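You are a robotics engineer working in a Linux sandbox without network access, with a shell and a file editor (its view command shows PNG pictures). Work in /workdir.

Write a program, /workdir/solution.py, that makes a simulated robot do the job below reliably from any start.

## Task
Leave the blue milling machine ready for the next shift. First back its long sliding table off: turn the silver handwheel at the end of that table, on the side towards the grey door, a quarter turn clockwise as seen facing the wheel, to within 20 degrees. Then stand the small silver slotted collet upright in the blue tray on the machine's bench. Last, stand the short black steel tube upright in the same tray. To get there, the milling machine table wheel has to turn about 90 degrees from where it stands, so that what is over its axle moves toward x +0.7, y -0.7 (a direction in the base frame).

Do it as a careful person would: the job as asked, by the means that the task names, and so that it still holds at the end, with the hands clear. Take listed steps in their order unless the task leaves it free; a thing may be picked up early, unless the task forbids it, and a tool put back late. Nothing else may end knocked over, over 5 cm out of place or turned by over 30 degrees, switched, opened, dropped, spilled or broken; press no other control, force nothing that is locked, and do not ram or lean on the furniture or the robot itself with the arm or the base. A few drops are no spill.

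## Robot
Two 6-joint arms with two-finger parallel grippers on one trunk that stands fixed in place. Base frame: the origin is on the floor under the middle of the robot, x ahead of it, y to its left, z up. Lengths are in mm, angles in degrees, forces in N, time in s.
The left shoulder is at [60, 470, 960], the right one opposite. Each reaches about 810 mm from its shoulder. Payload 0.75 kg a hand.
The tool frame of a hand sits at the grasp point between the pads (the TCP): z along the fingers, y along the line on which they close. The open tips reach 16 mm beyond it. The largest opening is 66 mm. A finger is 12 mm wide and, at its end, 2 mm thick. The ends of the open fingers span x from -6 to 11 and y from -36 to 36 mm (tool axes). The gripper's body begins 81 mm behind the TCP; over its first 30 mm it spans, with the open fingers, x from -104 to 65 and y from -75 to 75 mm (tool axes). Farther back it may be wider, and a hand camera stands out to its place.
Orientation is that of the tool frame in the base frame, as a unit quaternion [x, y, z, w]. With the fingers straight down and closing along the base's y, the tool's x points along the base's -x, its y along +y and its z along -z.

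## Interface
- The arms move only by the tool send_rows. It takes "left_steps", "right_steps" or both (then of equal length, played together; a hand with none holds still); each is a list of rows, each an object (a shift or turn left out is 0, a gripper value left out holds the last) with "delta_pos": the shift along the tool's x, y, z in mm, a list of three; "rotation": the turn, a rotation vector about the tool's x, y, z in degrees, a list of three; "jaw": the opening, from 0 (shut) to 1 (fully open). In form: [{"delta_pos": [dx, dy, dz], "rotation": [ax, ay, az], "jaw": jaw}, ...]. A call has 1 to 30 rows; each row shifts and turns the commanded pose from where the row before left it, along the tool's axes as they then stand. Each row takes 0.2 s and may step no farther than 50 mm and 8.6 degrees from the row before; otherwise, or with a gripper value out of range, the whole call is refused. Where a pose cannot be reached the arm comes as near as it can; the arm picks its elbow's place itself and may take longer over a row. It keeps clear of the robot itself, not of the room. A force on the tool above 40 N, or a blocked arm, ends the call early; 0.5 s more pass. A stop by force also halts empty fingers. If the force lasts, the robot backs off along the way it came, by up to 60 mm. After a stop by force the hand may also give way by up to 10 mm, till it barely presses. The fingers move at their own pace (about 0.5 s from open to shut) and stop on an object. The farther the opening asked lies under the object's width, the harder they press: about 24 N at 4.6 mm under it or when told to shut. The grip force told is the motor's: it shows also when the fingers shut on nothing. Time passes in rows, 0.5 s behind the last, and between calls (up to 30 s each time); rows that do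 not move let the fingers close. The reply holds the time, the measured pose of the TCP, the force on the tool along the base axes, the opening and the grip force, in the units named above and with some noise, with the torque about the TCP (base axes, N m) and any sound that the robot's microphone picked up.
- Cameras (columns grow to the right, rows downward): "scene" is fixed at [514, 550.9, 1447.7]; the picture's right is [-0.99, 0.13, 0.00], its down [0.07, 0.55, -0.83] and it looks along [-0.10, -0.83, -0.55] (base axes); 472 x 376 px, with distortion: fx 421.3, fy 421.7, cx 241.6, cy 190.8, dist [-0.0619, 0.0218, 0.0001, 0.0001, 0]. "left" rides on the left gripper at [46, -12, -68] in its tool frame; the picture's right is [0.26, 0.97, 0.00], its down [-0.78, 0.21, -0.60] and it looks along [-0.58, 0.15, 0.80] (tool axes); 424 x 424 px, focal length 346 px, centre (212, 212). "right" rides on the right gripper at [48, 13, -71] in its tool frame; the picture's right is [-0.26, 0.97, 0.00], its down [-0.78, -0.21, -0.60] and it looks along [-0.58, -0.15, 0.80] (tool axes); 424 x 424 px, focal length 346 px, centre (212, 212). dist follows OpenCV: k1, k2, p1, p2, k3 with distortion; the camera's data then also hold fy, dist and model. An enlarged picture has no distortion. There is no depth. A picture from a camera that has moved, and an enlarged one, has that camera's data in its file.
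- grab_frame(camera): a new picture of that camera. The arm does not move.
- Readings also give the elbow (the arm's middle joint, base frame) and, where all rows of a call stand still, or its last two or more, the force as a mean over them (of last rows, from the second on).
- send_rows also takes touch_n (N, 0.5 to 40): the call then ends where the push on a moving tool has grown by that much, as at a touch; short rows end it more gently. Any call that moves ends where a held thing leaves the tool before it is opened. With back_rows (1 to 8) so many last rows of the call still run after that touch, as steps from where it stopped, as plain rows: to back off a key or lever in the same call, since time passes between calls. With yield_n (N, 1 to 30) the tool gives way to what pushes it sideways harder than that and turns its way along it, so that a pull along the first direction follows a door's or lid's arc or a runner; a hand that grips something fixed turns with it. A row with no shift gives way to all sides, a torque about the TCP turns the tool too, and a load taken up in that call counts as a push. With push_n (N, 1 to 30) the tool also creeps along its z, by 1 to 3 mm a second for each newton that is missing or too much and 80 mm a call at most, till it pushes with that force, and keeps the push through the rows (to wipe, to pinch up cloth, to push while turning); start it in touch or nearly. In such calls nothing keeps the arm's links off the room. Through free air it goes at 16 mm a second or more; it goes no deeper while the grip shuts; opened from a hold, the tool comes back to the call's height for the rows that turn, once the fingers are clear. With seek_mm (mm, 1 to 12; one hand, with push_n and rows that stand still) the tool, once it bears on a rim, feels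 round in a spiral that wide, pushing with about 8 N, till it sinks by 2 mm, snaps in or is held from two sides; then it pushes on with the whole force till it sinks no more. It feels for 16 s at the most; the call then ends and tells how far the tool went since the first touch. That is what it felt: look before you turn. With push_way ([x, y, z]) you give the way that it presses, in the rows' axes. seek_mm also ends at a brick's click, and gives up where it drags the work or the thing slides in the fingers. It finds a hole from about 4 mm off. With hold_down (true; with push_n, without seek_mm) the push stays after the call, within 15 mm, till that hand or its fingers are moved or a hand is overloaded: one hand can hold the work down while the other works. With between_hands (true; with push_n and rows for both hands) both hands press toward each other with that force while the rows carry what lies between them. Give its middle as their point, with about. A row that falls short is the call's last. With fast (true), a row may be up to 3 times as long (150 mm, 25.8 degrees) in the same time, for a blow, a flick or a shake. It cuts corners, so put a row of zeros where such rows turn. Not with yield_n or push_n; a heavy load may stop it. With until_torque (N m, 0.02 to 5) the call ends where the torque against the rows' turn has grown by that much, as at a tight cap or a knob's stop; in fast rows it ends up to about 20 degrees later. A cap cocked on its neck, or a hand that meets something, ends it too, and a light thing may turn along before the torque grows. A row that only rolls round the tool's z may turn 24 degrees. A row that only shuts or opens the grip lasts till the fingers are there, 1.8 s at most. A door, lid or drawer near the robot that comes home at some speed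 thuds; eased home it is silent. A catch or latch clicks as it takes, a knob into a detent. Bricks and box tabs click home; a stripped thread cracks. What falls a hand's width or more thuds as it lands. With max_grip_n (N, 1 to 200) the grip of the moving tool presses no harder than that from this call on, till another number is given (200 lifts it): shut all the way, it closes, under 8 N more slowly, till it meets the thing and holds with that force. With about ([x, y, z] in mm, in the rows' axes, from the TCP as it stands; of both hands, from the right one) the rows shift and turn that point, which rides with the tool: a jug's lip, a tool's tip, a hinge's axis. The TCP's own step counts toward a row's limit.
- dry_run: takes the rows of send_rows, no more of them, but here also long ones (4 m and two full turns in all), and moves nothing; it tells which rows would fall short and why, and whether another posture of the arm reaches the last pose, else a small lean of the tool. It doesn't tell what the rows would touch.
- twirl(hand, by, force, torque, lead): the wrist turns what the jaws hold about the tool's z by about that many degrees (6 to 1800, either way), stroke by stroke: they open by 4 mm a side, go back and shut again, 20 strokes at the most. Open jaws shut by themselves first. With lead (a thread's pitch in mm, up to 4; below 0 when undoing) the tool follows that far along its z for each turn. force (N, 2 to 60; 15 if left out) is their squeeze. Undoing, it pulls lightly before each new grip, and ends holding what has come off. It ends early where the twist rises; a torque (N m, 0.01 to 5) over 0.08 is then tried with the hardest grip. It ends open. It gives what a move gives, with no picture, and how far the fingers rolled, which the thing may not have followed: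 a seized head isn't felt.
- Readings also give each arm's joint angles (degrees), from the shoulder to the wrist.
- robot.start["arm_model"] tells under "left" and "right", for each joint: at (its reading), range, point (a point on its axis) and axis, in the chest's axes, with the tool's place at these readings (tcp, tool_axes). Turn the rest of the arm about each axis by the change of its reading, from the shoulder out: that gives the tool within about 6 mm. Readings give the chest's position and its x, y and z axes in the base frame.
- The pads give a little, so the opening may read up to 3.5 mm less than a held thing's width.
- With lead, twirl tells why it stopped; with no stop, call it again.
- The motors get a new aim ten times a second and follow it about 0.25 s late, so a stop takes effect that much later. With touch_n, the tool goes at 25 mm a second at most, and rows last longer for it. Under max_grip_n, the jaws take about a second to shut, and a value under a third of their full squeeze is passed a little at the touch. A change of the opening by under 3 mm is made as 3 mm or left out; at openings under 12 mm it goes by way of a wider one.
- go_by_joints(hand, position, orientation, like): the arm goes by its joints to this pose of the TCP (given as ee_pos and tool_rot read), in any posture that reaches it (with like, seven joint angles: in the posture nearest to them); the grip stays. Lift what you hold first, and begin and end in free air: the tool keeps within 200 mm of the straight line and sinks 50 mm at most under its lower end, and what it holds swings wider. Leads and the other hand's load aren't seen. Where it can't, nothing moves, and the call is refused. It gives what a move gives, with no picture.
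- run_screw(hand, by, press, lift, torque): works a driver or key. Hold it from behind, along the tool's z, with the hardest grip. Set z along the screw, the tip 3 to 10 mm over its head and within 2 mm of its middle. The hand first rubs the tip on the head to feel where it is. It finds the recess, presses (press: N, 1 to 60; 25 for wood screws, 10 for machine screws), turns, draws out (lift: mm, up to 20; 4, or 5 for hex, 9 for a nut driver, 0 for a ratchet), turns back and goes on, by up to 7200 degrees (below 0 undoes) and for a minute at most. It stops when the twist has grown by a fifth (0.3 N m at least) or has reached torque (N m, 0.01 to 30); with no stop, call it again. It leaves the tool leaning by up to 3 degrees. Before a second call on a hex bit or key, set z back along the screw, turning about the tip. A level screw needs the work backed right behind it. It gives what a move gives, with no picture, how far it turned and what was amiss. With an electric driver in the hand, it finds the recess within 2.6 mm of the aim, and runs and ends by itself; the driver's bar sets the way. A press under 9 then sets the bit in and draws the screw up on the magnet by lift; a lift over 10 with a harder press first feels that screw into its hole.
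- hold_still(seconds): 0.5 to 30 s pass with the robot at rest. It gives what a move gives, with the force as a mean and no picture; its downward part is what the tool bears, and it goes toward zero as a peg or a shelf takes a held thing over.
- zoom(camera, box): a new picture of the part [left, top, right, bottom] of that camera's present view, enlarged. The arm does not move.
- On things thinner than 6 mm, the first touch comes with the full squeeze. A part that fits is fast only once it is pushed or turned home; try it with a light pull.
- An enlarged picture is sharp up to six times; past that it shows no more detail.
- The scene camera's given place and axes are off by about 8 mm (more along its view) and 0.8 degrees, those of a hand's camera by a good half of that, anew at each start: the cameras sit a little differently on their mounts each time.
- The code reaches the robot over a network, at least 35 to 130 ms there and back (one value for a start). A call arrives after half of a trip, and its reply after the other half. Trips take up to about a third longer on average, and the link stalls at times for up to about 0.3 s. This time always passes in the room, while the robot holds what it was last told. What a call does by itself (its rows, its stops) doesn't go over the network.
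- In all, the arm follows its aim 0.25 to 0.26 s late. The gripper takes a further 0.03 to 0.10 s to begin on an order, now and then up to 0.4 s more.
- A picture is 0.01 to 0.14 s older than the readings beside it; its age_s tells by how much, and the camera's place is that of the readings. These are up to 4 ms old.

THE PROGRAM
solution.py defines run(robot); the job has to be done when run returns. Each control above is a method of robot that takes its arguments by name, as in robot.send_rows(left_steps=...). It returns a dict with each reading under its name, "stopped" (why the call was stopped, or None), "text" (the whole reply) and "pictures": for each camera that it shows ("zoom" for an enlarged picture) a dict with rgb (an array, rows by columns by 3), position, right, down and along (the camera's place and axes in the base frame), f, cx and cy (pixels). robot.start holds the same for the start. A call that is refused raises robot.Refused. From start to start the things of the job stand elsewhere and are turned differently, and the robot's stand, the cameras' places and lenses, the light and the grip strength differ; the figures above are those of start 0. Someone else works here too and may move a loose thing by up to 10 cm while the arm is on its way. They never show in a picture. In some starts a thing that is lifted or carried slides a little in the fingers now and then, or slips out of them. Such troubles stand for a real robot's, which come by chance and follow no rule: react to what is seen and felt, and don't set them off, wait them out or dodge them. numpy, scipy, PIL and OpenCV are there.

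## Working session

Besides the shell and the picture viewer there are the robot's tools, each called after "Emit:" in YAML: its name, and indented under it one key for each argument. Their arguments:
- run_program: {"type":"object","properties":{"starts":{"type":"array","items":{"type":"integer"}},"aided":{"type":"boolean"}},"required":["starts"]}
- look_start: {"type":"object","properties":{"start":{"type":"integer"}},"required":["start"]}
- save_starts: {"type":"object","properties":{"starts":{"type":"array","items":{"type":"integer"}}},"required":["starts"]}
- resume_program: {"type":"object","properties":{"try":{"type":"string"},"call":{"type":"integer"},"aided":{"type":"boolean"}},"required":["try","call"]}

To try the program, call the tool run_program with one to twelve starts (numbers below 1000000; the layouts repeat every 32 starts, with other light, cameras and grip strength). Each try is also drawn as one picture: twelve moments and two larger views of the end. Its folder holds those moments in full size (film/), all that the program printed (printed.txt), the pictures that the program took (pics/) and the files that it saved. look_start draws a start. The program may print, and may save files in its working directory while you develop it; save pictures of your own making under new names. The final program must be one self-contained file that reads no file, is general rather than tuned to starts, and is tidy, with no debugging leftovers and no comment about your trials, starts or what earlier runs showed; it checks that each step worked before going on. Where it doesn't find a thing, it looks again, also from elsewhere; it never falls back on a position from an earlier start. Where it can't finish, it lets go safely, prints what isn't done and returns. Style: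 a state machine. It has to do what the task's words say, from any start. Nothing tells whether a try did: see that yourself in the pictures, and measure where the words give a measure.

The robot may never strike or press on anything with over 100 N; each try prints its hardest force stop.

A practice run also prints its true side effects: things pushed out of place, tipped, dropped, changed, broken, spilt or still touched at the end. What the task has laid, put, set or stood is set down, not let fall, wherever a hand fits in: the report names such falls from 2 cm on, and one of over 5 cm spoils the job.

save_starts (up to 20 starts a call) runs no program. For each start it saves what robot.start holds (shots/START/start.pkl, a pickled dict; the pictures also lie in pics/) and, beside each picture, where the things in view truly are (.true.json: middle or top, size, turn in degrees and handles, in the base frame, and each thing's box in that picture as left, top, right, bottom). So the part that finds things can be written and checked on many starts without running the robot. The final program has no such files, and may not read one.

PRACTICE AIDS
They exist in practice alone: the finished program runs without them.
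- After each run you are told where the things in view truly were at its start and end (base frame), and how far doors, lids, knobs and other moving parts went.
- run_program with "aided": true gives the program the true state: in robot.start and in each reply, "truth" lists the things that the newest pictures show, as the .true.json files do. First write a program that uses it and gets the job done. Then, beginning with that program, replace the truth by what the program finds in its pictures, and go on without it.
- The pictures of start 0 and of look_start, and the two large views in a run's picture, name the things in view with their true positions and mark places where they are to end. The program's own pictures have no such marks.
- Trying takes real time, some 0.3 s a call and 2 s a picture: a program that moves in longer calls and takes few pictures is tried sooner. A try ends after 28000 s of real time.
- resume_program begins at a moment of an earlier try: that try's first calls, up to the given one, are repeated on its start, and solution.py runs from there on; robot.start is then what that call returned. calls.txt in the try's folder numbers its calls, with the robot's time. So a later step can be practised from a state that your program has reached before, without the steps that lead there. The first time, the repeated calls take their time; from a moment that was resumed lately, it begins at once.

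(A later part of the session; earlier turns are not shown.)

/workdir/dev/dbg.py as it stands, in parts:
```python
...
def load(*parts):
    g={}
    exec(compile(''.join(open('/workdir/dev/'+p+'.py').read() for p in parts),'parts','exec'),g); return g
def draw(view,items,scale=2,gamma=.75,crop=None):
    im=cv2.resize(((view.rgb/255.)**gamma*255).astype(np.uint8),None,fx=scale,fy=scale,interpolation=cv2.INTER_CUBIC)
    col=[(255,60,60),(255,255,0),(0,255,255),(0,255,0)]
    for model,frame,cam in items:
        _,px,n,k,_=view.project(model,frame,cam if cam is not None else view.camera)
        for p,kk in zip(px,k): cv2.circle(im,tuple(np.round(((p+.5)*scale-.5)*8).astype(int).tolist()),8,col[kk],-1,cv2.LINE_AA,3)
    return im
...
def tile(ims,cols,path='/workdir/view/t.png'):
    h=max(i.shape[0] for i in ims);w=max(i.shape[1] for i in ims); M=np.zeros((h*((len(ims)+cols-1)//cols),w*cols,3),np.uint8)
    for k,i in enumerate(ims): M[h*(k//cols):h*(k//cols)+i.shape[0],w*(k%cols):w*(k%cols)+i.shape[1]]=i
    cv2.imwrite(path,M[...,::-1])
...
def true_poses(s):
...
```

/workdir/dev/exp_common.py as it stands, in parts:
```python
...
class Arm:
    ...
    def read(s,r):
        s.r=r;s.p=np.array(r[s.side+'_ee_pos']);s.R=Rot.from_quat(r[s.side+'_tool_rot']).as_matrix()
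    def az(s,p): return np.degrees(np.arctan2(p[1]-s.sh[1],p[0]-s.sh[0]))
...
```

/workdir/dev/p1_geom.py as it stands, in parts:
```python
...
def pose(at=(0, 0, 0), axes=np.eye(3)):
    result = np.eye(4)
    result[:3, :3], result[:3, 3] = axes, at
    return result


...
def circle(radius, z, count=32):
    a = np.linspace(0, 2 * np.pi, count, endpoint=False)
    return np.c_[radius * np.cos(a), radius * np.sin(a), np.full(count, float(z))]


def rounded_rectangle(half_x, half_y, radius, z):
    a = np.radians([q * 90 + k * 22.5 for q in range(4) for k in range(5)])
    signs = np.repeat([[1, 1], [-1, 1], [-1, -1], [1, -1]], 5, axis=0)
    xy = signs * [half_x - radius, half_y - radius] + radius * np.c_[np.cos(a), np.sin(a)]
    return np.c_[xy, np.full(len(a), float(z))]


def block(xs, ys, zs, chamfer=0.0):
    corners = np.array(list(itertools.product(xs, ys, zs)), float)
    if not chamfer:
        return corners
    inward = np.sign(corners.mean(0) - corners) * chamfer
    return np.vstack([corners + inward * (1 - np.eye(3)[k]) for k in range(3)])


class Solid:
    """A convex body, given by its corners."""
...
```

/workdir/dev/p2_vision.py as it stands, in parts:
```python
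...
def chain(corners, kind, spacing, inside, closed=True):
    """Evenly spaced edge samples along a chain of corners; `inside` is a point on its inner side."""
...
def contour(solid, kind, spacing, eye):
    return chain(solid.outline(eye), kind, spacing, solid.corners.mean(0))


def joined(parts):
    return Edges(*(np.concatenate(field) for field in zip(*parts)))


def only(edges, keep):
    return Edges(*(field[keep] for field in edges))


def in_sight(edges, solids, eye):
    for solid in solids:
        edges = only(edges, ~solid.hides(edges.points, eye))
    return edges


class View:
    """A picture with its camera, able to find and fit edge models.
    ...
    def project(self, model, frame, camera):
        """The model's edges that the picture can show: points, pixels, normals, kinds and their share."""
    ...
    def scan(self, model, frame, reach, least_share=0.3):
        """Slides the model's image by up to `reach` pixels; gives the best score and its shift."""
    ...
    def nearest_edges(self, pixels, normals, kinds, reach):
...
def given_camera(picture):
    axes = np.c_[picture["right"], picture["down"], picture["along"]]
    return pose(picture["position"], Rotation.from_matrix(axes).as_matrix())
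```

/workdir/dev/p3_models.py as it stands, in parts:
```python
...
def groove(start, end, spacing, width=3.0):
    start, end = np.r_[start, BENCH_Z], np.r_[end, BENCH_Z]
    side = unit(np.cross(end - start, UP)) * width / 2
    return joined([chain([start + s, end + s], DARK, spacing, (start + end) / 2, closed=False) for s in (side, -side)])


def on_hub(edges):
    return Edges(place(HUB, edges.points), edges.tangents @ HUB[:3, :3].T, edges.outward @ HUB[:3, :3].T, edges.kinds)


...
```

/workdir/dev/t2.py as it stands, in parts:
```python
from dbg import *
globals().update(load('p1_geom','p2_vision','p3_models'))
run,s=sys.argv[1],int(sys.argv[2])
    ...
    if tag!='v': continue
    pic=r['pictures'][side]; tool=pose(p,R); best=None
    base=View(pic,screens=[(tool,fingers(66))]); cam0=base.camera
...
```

View /workdir/view/t.png

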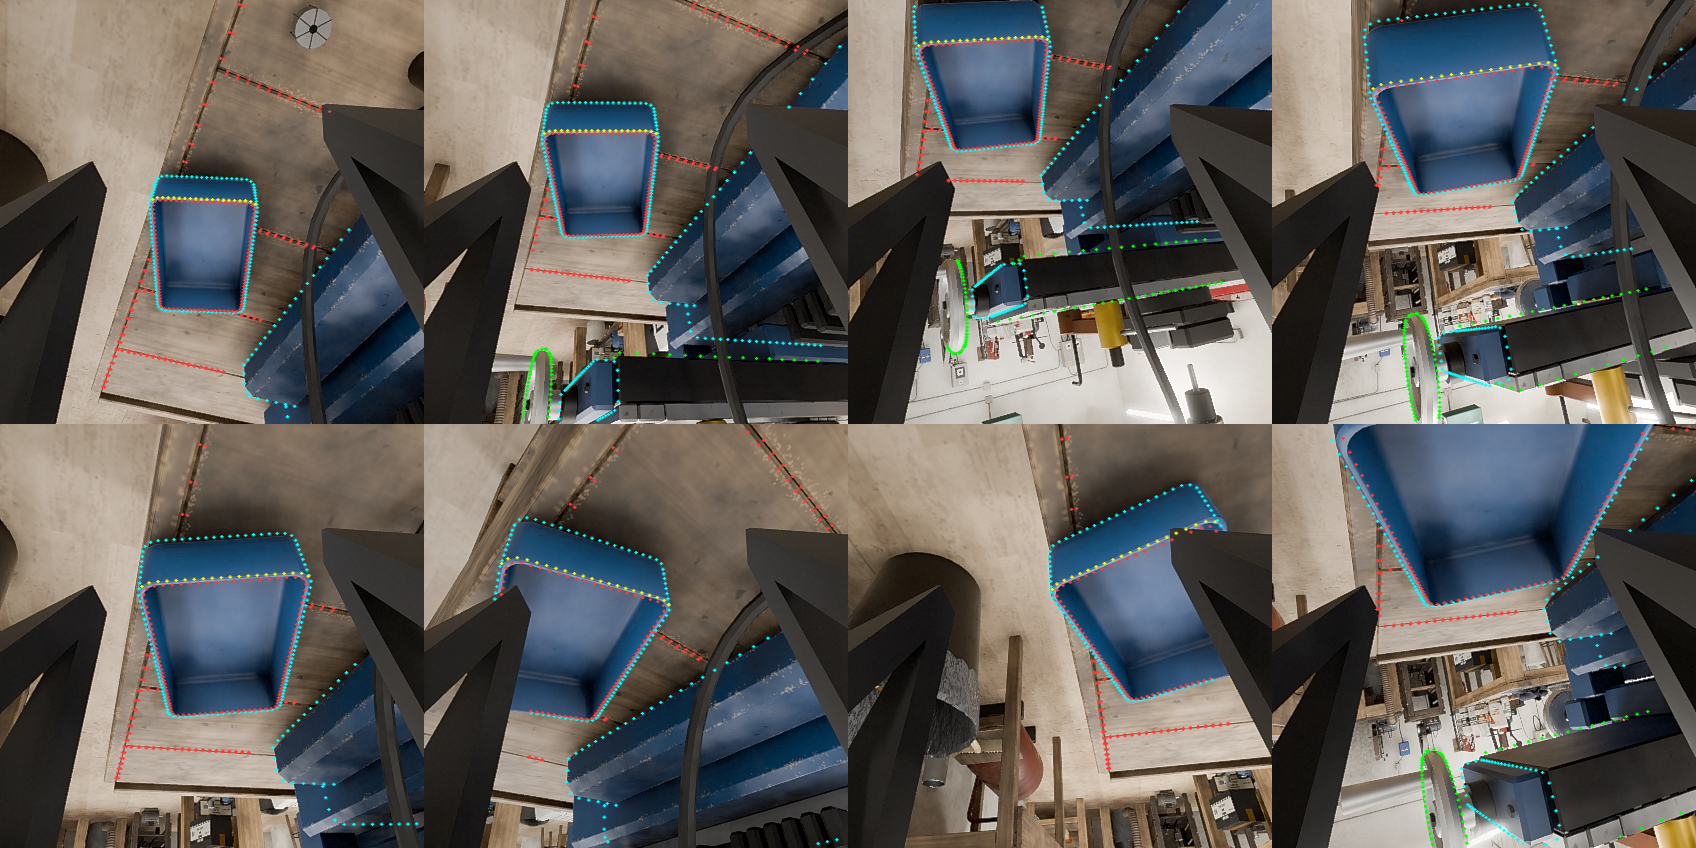

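```bash
cd /workdir/dev; cat > bundle.py <<'E'
from dbg import *
def bundle(G,build,theta,sd,jobs,rounds=(6,4,3,2,2,2),verbose=True):
    """jobs: dicts view, frame, thing_sd, cam_sd, arg ; build(theta,arg)->model"""
    place,inverse,nudged=G['place'],G['inverse'],G['nudged']
    names=list(theta); t0=np.array([theta[n] for n in names],float); t=t0.copy(); s=np.array([sd.get(n,sd['*']) for n in names])
    for j in jobs: j['state']=np.zeros(12); j['sd']=np.r_[j['thing_sd'],j['cam_sd']].astype(float)
    for reach in rounds:
        cache={}
        def mod(k,arg):
            key=(k,str(arg))
            if key not in cache:
                tt=t.copy()
                if k>=0: tt[k]+=.2
                cache[key]=build(dict(zip(names,tt)),arg)
            return cache[key]
        H=np.diag(1/s**2); g=-(t-t0)/s**2; sc=[]
        for j in jobs:
            v=j['view']; c=j['state']*j['sd']; fr=nudged(j['frame'],c[:3],c[3:6]); cam=nudged(v.camera,c[6:9],c[9:])
            P,px,n,k,_=v.project(mod(-1,j['arg']),fr,cam); gaps,q=v.nearest_edges(px,n,k,reach)
            loc=place(inverse(cam),P); pull=np.c_[n,-(n*loc[:,:2]).sum(1)/loc[:,2]]*v.f/loc[:,2:]@cam[:3,:3].T
            A=np.c_[pull,np.radians(np.cross(P-fr[:3,3],pull)),-pull,-np.radians(np.cross(P-cam[:3,3],pull))]*j['sd']
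            B=np.zeros((len(P),len(t)))
            for i in range(len(t)):
                P2,px2,n2,k2,_=v.project(mod(i,j['arg']),fr,cam)
                d=np.linalg.norm(P[:,None]-P2[None],axis=2)+50*(1-n@n2.T)+100*(k[:,None]!=k2[None]); m=d.argmin(1)
                b=((px2[m]-px)*n2[m]).sum(1); lim=.35*v.f/loc[:,2]; B[:,i]=np.where(np.abs(b)<lim,b,0)/.2
            tol=max(reach/3,.7); w=q/(1+(gaps/tol)**2/(2 if reach<4 else 6))**2/tol**2*min(1,40/len(P))
            Haa=np.linalg.inv(A.T@(A*w[:,None])+np.eye(12)); Hab=A.T@(B*w[:,None]); ga=A.T@(gaps*w)-j['state']
            H+=B.T@(B*w[:,None])-Hab.T@Haa@Hab; g+=B.T@(gaps*w)-Hab.T@Haa@ga; j['tmp']=(Haa,Hab,ga); j['now']=(fr,cam); sc.append((q*(np.abs(gaps)<1.5)).mean()); j['score']=sc[-1]
        dt=np.linalg.solve(H,g); t+=dt
        for j in jobs: Haa,Hab,ga=j['tmp']; j['state']+=Haa@(ga-Hab@dt)
        if verbose: print(reach,'score %.3f'%np.mean(sc))
    e=np.sqrt(np.diag(np.linalg.inv(H))); print('; '.join('%s %.1f(%.1f)'%(n,a,b) for n,a,b in zip(names,t,e)))
    return dict(zip(names,t))
E
cat > t3.py <<'E'
from bundle import *
G=load('p1_geom','p2_vision','p3_models'); globals().update(G)
def build(t,op):
    pts=np.array([[t['xa'],0,t['zt']],[t['xb'],0,t['zt']],[t['xa'],t['th'],t['zt']],[t['xb'],t['th'],t['zt']],[t['xc'],0,-40],[t['xd'],0,-40],[t['xd'],t['y1'],-40],[t['xc'],t['y1']*.6,-40]])
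    S=[Solid((pts+[0,op/2+t['gap'],0])*[1,k,1]) for k in (1,-1)]
    def m(eye):
        e=joined([contour(s,DARK,1.0,eye) for s in S]); return only(e,e.points[:,2]>-20)
    return m
th=dict(xa=-3,xb=7,zt=16,th=1.5,xc=-26,xd=28,y1=18,gap=0)
jobs=[]
def add(pic,tool,op):
    v=View(pic,inverse(tool)@given_camera(pic)); m=build(th,op); best=None
    for dz in (-6,-3,0,3,6):
        fr=pose(v.camera[:3,2]*dz); sc,sh=v.scan(m,fr,30*v.f/346); f=v.fit(m,fr,[4,4,4,.5,.5,.5],shift=sh,reaches=(10,8,6,4,3,2))
        if best is None or f.score>best.score: best=f
    j=dict(view=v,frame=np.eye(4),thing_sd=[3,3,3,0,0,0],cam_sd=[0,0,0,.3,.3,.3],arg=op,init=best); jobs.append(j)
def toolof(r,s): return pose(r[s+'_ee_pos'],Rotation.from_quat(r[s+'_tool_rot']).as_matrix())
for s in range(0,40,2):
    st=pickle.load(open(f'../shots/{s}/start.pkl','rb'))
    for side in ('left','right'): add(st['pictures'][side],toolof(st,side),66)
st,LOG=pickle.load(open('../runs/007_start9/log.pkl','rb'))
for tag,side,p,R,r in LOG:
    if 'right_opening' in r: op=r['right_opening']
    if tag in('jaw1','jaw0.75','jaw0.5','jaw0.25'): add(r['pictures']['right'],pose(p,R),op)
print(np.array([j['init'].score for j in jobs])); print(np.array([j['init'].pose[:3,3] for j in jobs]).T)
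import bundle as B
src=open('bundle.py').read().replace("j['state']=np.zeros(12);","j['state']=np.r_[j['init'].pose[:3,3]/3,np.zeros(9)];"); exec(src)
th=bundle(G,build,th,{'*':4},jobs,(10,8,6,6,4,4,3,3,2,2,2))
o=np.array([j['now'][0][:3,3] for j in jobs]); print(o.T); print(o[:40:2].mean(0),o[1:40:2].mean(0),o.std(0)); print(np.array([j['score'] for j in jobs]))
tile([draw(j['view'],[(build(th,j['arg']),*j['now'])],1,.5) for j in jobs[:4]+jobs[-4:]],4)
E
python3 t3.py
```

```text
[0.26 0.23 0.26 0.27 0.22 0.36 0.21 0.26 0.26 0.3  0.22 0.18 0.22 0.24 0.23 0.28 0.25 0.28 0.23 0.28 0.25 0.29 0.23 0.28 0.21 0.25 0.31 0.31 0.25 0.2  0.22 0.23 0.23 0.25 0.24 0.29 0.24 0.34 0.25
 0.32 0.21 0.28 0.25 0.21]
[[-5.41 -1.27  1.12  6.77 -1.08  0.07  0.    6.62 -0.44 -1.21 -1.47 -0.83  3.82 -0.01 -0.43 -1.14 -1.45  0.1  -1.46 -2.54 -8.54 -1.33  0.92 -3.28  6.87 -5.82  7.55  0.7  -1.51  2.9   1.43 -0.58
  -9.05  4.53 -4.72  5.96 -2.97 -0.68 -1.95  1.83  2.23  1.1   1.68  3.68]
 [-0.11  2.06 -0.41 -3.89  0.   -1.81 -2.78 -1.7   0.58  2.89 -4.2   3.96 -4.98 -0.02  2.37  1.43  0.88 -3.14  4.7  -0.39  5.18 -0.08 -3.35  2.91  0.71  4.96 -2.37  0.41  7.85 -2.68  3.1   0.15
   7.96  1.2   5.39  1.73 -3.27 -1.76 -1.17 -1.94 -0.47  1.19 -0.59  0.28]
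 [-4.81  6.31 -0.47 -2.08 -4.28  1.72 -4.44  2.55 -1.38 -3.6   1.09 -1.44 -5.62  3.03 -2.29 -1.44 -1.79 -6.98  2.68 -5.94 -2.38 -0.13 -3.83  9.73 -2.65  0.16 -6.09 -3.52  2.82  4.18 -1.16 -0.37
  -1.66  2.66 -2.72 -0.41  4.32 -4.84 -1.04 -1.49  3.03  2.04  2.81 -1.85]]
10 score 0.216
8 score 0.259
6 score 0.322
6 score 0.404
4 score 0.476
4 score 0.548
3 score 0.584
3 score 0.590
2 score 0.593
2 score 0.594
2 score 0.597
xa -1.7(0.6); xb 7.9(0.6); zt 16.0(0.9); th 1.3(0.2); xc -13.4(0.8); xd 20.1(0.5); y1 23.4(0.8); gap -0.5(0.3)
[[-7.63  1.05  1.34  6.4  -1.5   0.65 -0.    6.99  0.75 -1.1  -2.35  1.    3.54  1.53 -1.43 -0.45 -1.17  0.13 -1.07 -2.25 -9.25 -3.04  1.73 -3.63  5.29 -5.68  4.79  0.96  1.39  3.58  2.33 -0.31
  -9.71  3.21 -6.44  5.45 -2.39 -1.08 -1.3   2.06  2.88  0.18  2.9   5.3 ]
 [-0.35  4.3  -1.46 -2.94 -0.97 -2.15 -3.75 -1.29  0.39  2.84 -5.63  4.39 -5.41  0.01  2.4   1.7   0.51 -2.46  3.53 -0.11  4.65  0.75 -3.43  3.4  -0.05  3.5  -3.14  0.66  4.29 -0.98  2.22  0.48
   6.97  2.24  4.4   2.16 -3.33 -1.42 -0.35 -1.76 -0.35  0.97 -0.17  0.24]
 [ 2.21  0.69  0.97 -3.19 -2.05  2.67 -2.3   1.41 -2.64 -4.91  5.43 -3.78 -4.07  1.52  0.61 -2.52 -3.04 -7.77  3.83 -7.12  1.99  1.49 -5.37 10.11  3.19  1.79  3.94 -4.71 -1.52  4.65 -2.29 -1.66
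   1.22  5.05  2.61 -1.72  3.38 -4.92 -0.33 -2.77  1.43  8.9   1.72 -3.23]]
[-1.15  0.07  0.29] [ 0.77  0.67 -0.79] [3.8  2.82 3.89]
[0.61 0.52 0.75 0.68 0.47 0.75 0.73 0.5  0.65 0.5  0.68 0.58 0.76 0.45 0.75 0.56 0.76 0.52 0.71 0.51 0.5  0.36 0.75 0.52 0.33 0.57 0.31 0.47 0.56 0.39 0.71 0.77 0.72 0.33 0.65 0.79 0.68 0.52 0.73
 0.52 0.79 0.65 0.59 0.62]
```

View /workdir/view/t.png

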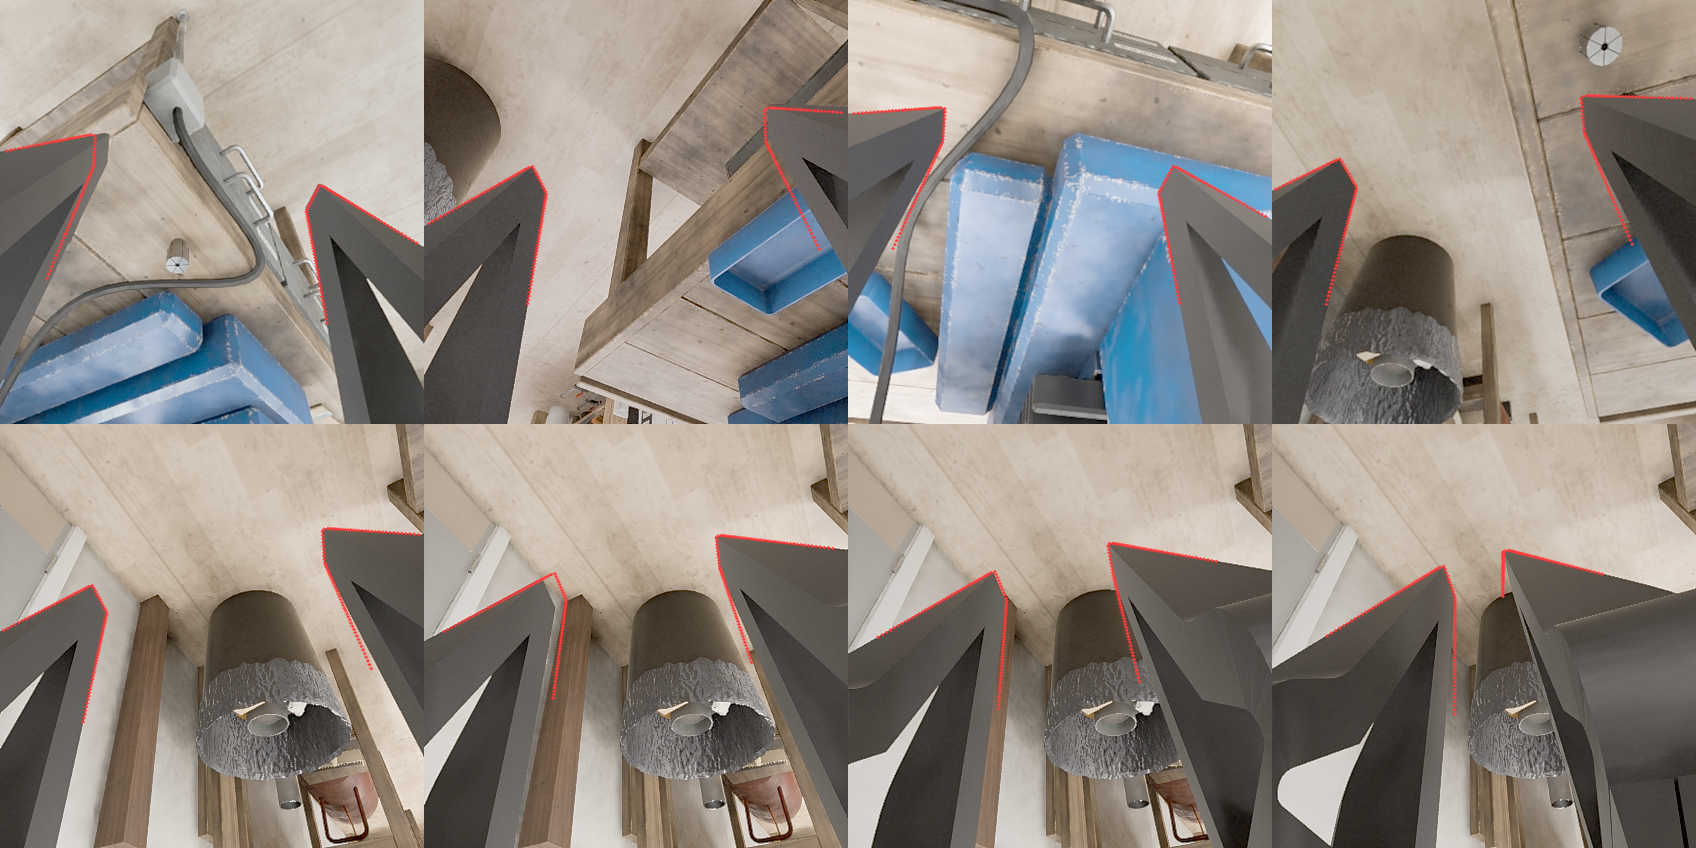

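```bash
cd /workdir/dev; python3 - <<'E'
s=open('t3.py').read()
s=s.replace("[t['xc'],0,-40],[t['xd'],0,-40],","[t['xc'],t['yi'],-40],[t['xd'],t['yi'],-40],").replace("[t['xa'],0,t['zt']]","[t['xa'],0,t['za']]").replace("[t['xa'],t['th'],t['zt']]","[t['xa'],t['th'],t['za']]")
s=s.replace("th=dict(xa=-3,xb=7,zt=16,th=1.5,xc=-26,xd=28,y1=18,gap=0)","th=dict(xa=-2,xb=8,zt=16,za=16,th=1.3,xc=-22,xd=22,y1=24,gap=-.3,yi=4)")
open('t3.py','w').write(s)
E
python3 t3.py | tail -16
```

```text
4 score 0.736
3 score 0.738
3 score 0.736
2 score 0.735
2 score 0.736
2 score 0.734
xa -1.8(0.6); xb 7.9(0.5); zt 15.1(0.8); za 15.1(0.8); th 1.6(0.1); xc -20.9(0.8); xd 19.4(0.5); y1 25.0(0.8); gap -0.4(0.2); yi 5.1(0.2)
[[-9.73  1.9   1.12  6.32  0.12 -0.   -0.39  6.86  0.44 -1.51 -2.87  1.91  3.32  4.2  -1.73 -0.75 -1.55 -0.23 -1.33 -7.88 -3.22 -3.14  1.51 -1.37  3.1  -6.85 -0.55  0.71  2.55  6.36  2.21 -0.6
  -9.26  2.07 -7.15  5.25 -2.87 -0.5  -2.23  1.95  2.75  2.79  3.03  4.32]
 [ 2.39  4.75 -1.56 -3.37 -2.69 -3.25 -3.87 -1.55  0.85  2.84 -5.51  5.92 -5.43 -1.79  2.7   1.69  1.07 -2.69  3.79  1.53 -5.81 -0.09 -3.53  5.99  1.02  2.36 -0.83  0.39  2.04  1.51  2.59  0.05
   5.46  1.84  5.27  1.52 -3.47 -0.29  0.72 -2.11 -0.72 -0.8  -0.46 -0.33]
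 [ 9.44  0.67  2.18 -2.08 -5.23  5.78 -0.87  2.51 -1.45 -3.62  7.34 -6.43 -2.77 -5.65  1.84 -1.22 -1.7  -6.6   5.13  4.28 -2.77 -0.4  -4.17  2.24 -2.79  5.38 -1.7  -3.51 -6.06 -1.08 -1.14 -0.37
  -1.25  3.78  5.09 -0.44  4.98 -6.27  3.12 -1.63  2.7   2.12  1.58 -0.75]]
[-1.43 -0.24  0.36] [ 0.74  0.76 -0.73] [3.88 3.02 3.89]
[0.9  0.7  0.86 0.82 0.72 0.68 0.81 0.55 0.78 0.6  0.83 0.8  0.82 0.79 0.87 0.71 0.87 0.64 0.81 0.4  0.84 0.64 0.89 0.47 0.77 0.7  0.45 0.55 0.9  0.41 0.86 0.87 0.74 0.62 0.77 0.9  0.77 0.75 0.8
 0.61 0.94 0.89 0.59 0.62]
```

View /workdir/view/t.png

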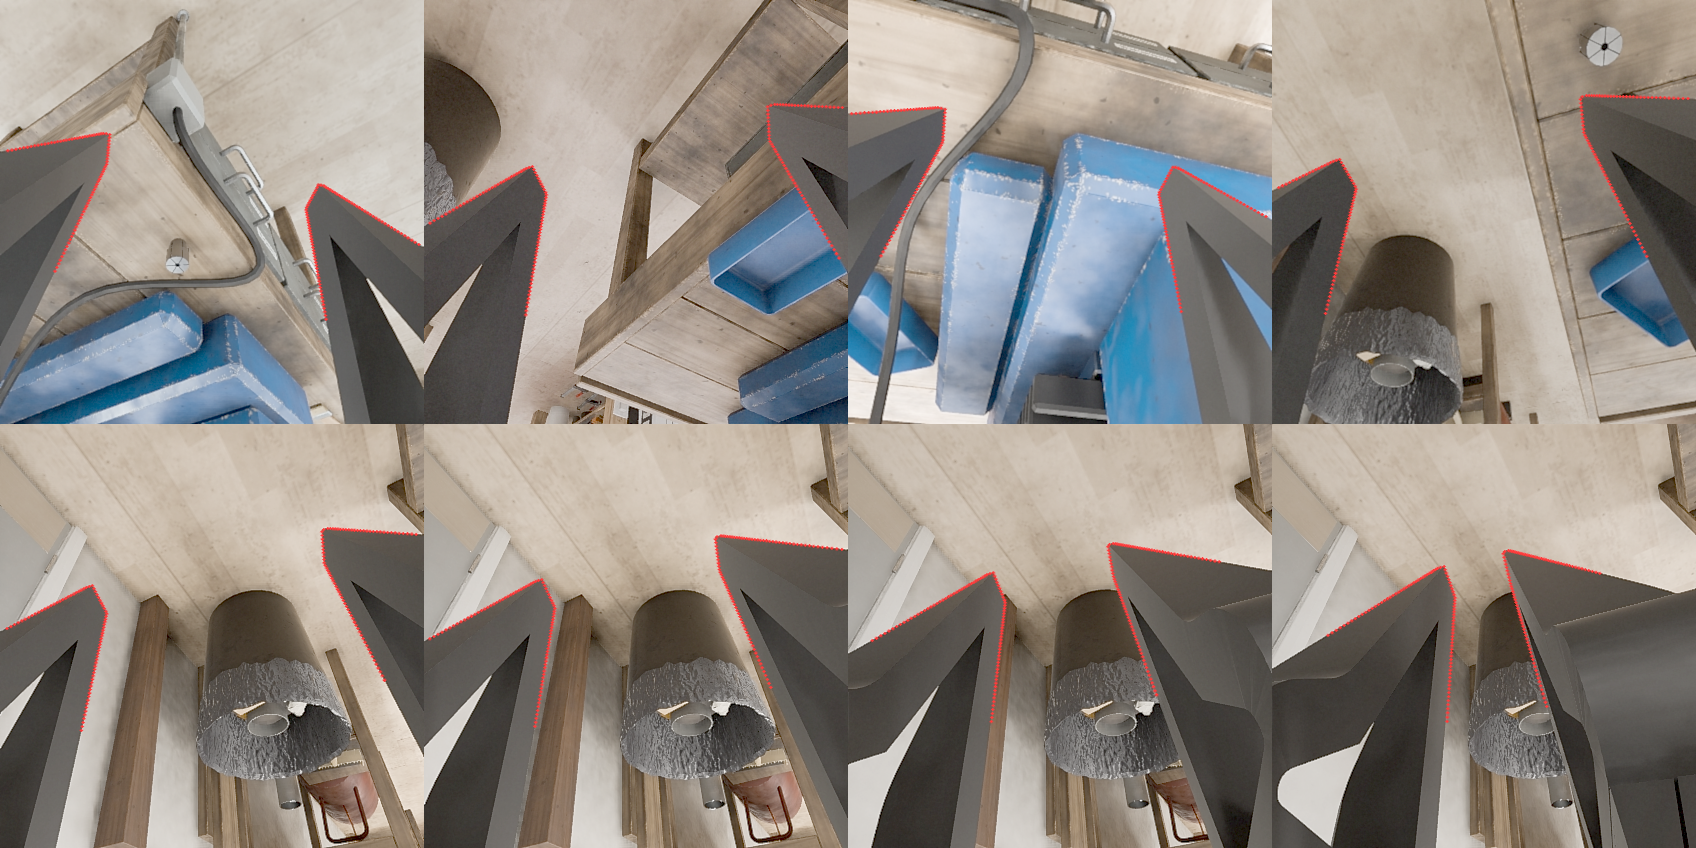

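```bash
cd /workdir/dev; cat > t4.py <<'E'
from bundle import *
G=load('p1_geom','p2_vision','p3_models'); globals().update(G)
def moved(e,F): return Edges(place(F,e.points),e.tangents@F[:3,:3].T,e.outward@F[:3,:3].T,e.kinds)
th=dict(fx0=-415,fx1=24,fy0=162,fz1=905,fz0=851,fc=9,bx0=-458,by0=248,by1=560,bz1=945,cx0=-440,cx1=-270,cy0=328,cy1=480,tx0=-89,tx1=100,ty0=72,tz0=1015,tz1=1077,kx0=-82,kx1=90,ky0=43,ky1=72,kz0=1020,kz1=1069,kc=5,
 g0=-375.3,gs=144.4,gy=-28,gw=3,wr=59,wr2=55,wz=7,wzb=-7,wi=43,wiz=5,hexr=5,hexz=8,cr=9,cr0=7,ce=76,cx=-26,cy=-38,trx=80,try_=50,trr=11,trh=40,trw=3,trb=1,trt=0)
def build(t,s):
    F=Solid(block((t['fx0'],t['fx1']),(t['fy0'],260),(t['fz0'],t['fz1']),t['fc'])); B=Solid(block((t['bx0'],60),(t['by0'],t['by1']),(t['fz0'],t['bz1']),10)); C=Solid(block((t['cx0'],t['cx1']),(t['cy0'],t['cy1']),(900,1700),9))
    Tb=Solid(block((t['tx0'],t['tx1']),(t['ty0'],724),(t['tz0'],t['tz1']))); K=Solid(block((t['kx0'],t['kx1']),(t['ky0'],t['ky1']),(t['kz0'],t['kz1']),t['kc']))
    W=Solid(place(HUB,np.vstack([circle(t['wr2'],t['wzb']),circle(t['wr'],t['wzb']+4),circle(t['wr'],t['wz']-4),circle(t['wr2'],t['wz'])])))
    Cr=Solid(place(HUB,np.vstack([circle(t['cr0'],12,20),circle(t['cr'],t['ce'],20)])+[t['cx'],t['cy'],0]))
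    bel=Solid(block((-275,-90),(310,520),(945,1000)))
    T=true_poses(s); tr=inverse(T['mill'])@T['tray']; h=np.array([t['trx'],t['try_']])
    TR=Solid(place(tr,np.vstack([rounded_rectangle(*(h-t['trt']),t['trr'],t['trb']),rounded_rectangle(*h,t['trr'],t['trh'])])))
    def m(eye):
        parts=[groove((t['g0']+k*t['gs'],-25),(t['g0']+k*t['gs'],150),10,t['gw']) for k in range(4)]+[groove((-515,t['gy']),(190,t['gy']),15,t['gw'])]
        parts+=[contour(x,BLUE,12,eye) for x in (F,B,C)]+[contour(K,BLUE,6,eye),contour(Tb,ANY,15,eye),contour(W,ANY,5,eye),contour(Cr,ANY,4,eye),contour(TR,BLUE,6,eye)]
        top=(0,0,t['trh']); e=place(inverse(tr),eye)
        inner=chain(rounded_rectangle(*(h-t['trw']),t['trr']-3,t['trh']),DARK,6,top); outer=chain(rounded_rectangle(*h,t['trr'],t['trh']),BRIGHT,6,top)
        parts+=[moved(inner,tr),moved(only(outer,(np.cross(outer.tangents,UP)*(e-outer.points)).sum(1)>0),tr)]
        out=in_sight(joined(parts),[F,B,C,Tb,K,W,Cr,TR,CABINET,bel],eye)
        if eye[1]<-100: out=joined([out,in_sight(on_hub(joined([chain(circle(t['wi'],t['wiz']),DARK,6,0),chain(circle(t['hexr'],t['hexz']),DARK,3,0)])),[Cr],eye)])
        return out
    return m
def fingers(op): return [Solid(np.array([[-4,-1,17],[9,-1,17],[-4,3,17],[9,3,17],[-28,4,-47],[28,4,-47],[-28,28,-47],[28,28,-47],[0,5,-80]])*[1,k,1]+[0,k*op/2,0]) for k in(1,-1)]
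jobs=[]
for s in (9,6,2,35,16,15):
    v=pickle.load(open(f'../view/big{s}.pkl','rb')); view=View(dict(rgb=cv2.resize(v['rgb'],None,fx=2/3,fy=2/3,interpolation=cv2.INTER_AREA),f=v['f']*2/3,cx=(v['cx']+.5)*2/3,cy=(v['cy']+.5)*2/3),pose(v['t'],v['R']))
    m=build(th,s); sc,sh=view.scan(m,np.eye(4),30); f=view.fit(m,np.eye(4),[0]*6,[8,8,8,.8,.8,.8],sh,(10,8,6,4,3,2)); view.camera=f.camera; print(s,sc,f.score)
    jobs.append(dict(view=view,frame=np.eye(4),thing_sd=[0]*6,cam_sd=[8,8,8,.8,.8,.8],arg=s))
T=true_poses(9)
for pic,cam,true,tool,last in pickle.load(open('../view/hand007_9.pkl','rb'))[:12]:
    I=inverse(T['mill']); jobs.append(dict(view=View(pic,I@cam,[(I@true,fingers(66))]),frame=np.eye(4),thing_sd=[0]*6,cam_sd=[5,5,5,1,1,1],arg=9))
th=bundle(G,build,th,{'*':3,'trx':.5,'try_':.5,'cx':.5,'cy':.5,'by1':20,'cy1':20,'trh':1},jobs,(8,6,5,4,3,3,2))
pickle.dump(th,open('../view/th.pkl','wb'))
tile([draw(j['view'],[(build(th,j['arg']),*j['now'])],1) for j in (jobs[0],jobs[5],jobs[-1],jobs[-5])],2)
E
time python3 t4.py
```

```text
9 0.583394707290133 0.5117377690971378
6 0.7144047789015454 0.62220392614773
2 0.5758337327715267 0.5477659748940934
35 0.6100509982866681 0.5517512707208618
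16 0.6027844856718159 0.6152072377401243
15 0.6537094939058039 0.570360598545326
8 score 0.573
6 score 0.658
5 score 0.680
4 score 0.687
3 score 0.697
3 score 0.695
2 score 0.698
fx0 -418.5(1.2); fx1 19.3(1.5); fy0 160.4(0.8); fz1 904.8(1.2); fz0 851.9(1.0); fc 10.7(1.4); bx0 -458.2(0.9); by0 246.3(0.9); by1 559.4(14.9); bz1 944.8(1.8); cx0 -439.3(0.8); cx1 -269.8(0.8); cy0 329.0(1.2); cy1 470.6(4.3); tx0 -89.6(0.5); tx1 100.1(0.8); ty0 70.9(1.0); tz0 1019.3(0.5); tz1 1078.8(0.7); kx0 -81.1(0.7); kx1 90.8(0.9); ky0 44.2(0.8); ky1 69.5(0.7); kz0 1019.9(0.5); kz1 1068.5(0.9); kc 4.9(1.1); g0 -375.3(0.3); gs 143.8(0.2); gy -29.8(0.2); gw 3.6(0.2); wr 57.2(0.3); wr2 53.5(0.6); wz 8.9(0.5); wzb -6.7(0.5); wi 39.9(0.4); wiz 1.4(0.6); hexr 5.6(0.7); hexz 9.8(1.1); cr 10.4(0.3); cr0 7.5(0.3); ce 77.7(0.7); cx -26.2(0.3); cy -37.9(0.3); trx 79.6(0.2); try_ 50.0(0.1); trr 11.2(0.5); trh 39.5(0.3); trw 2.9(0.1); trb 3.3(0.5); trt -0.0(0.3)
real	2m3.146s
user	3m17.608s
sys	0m2.204s
```

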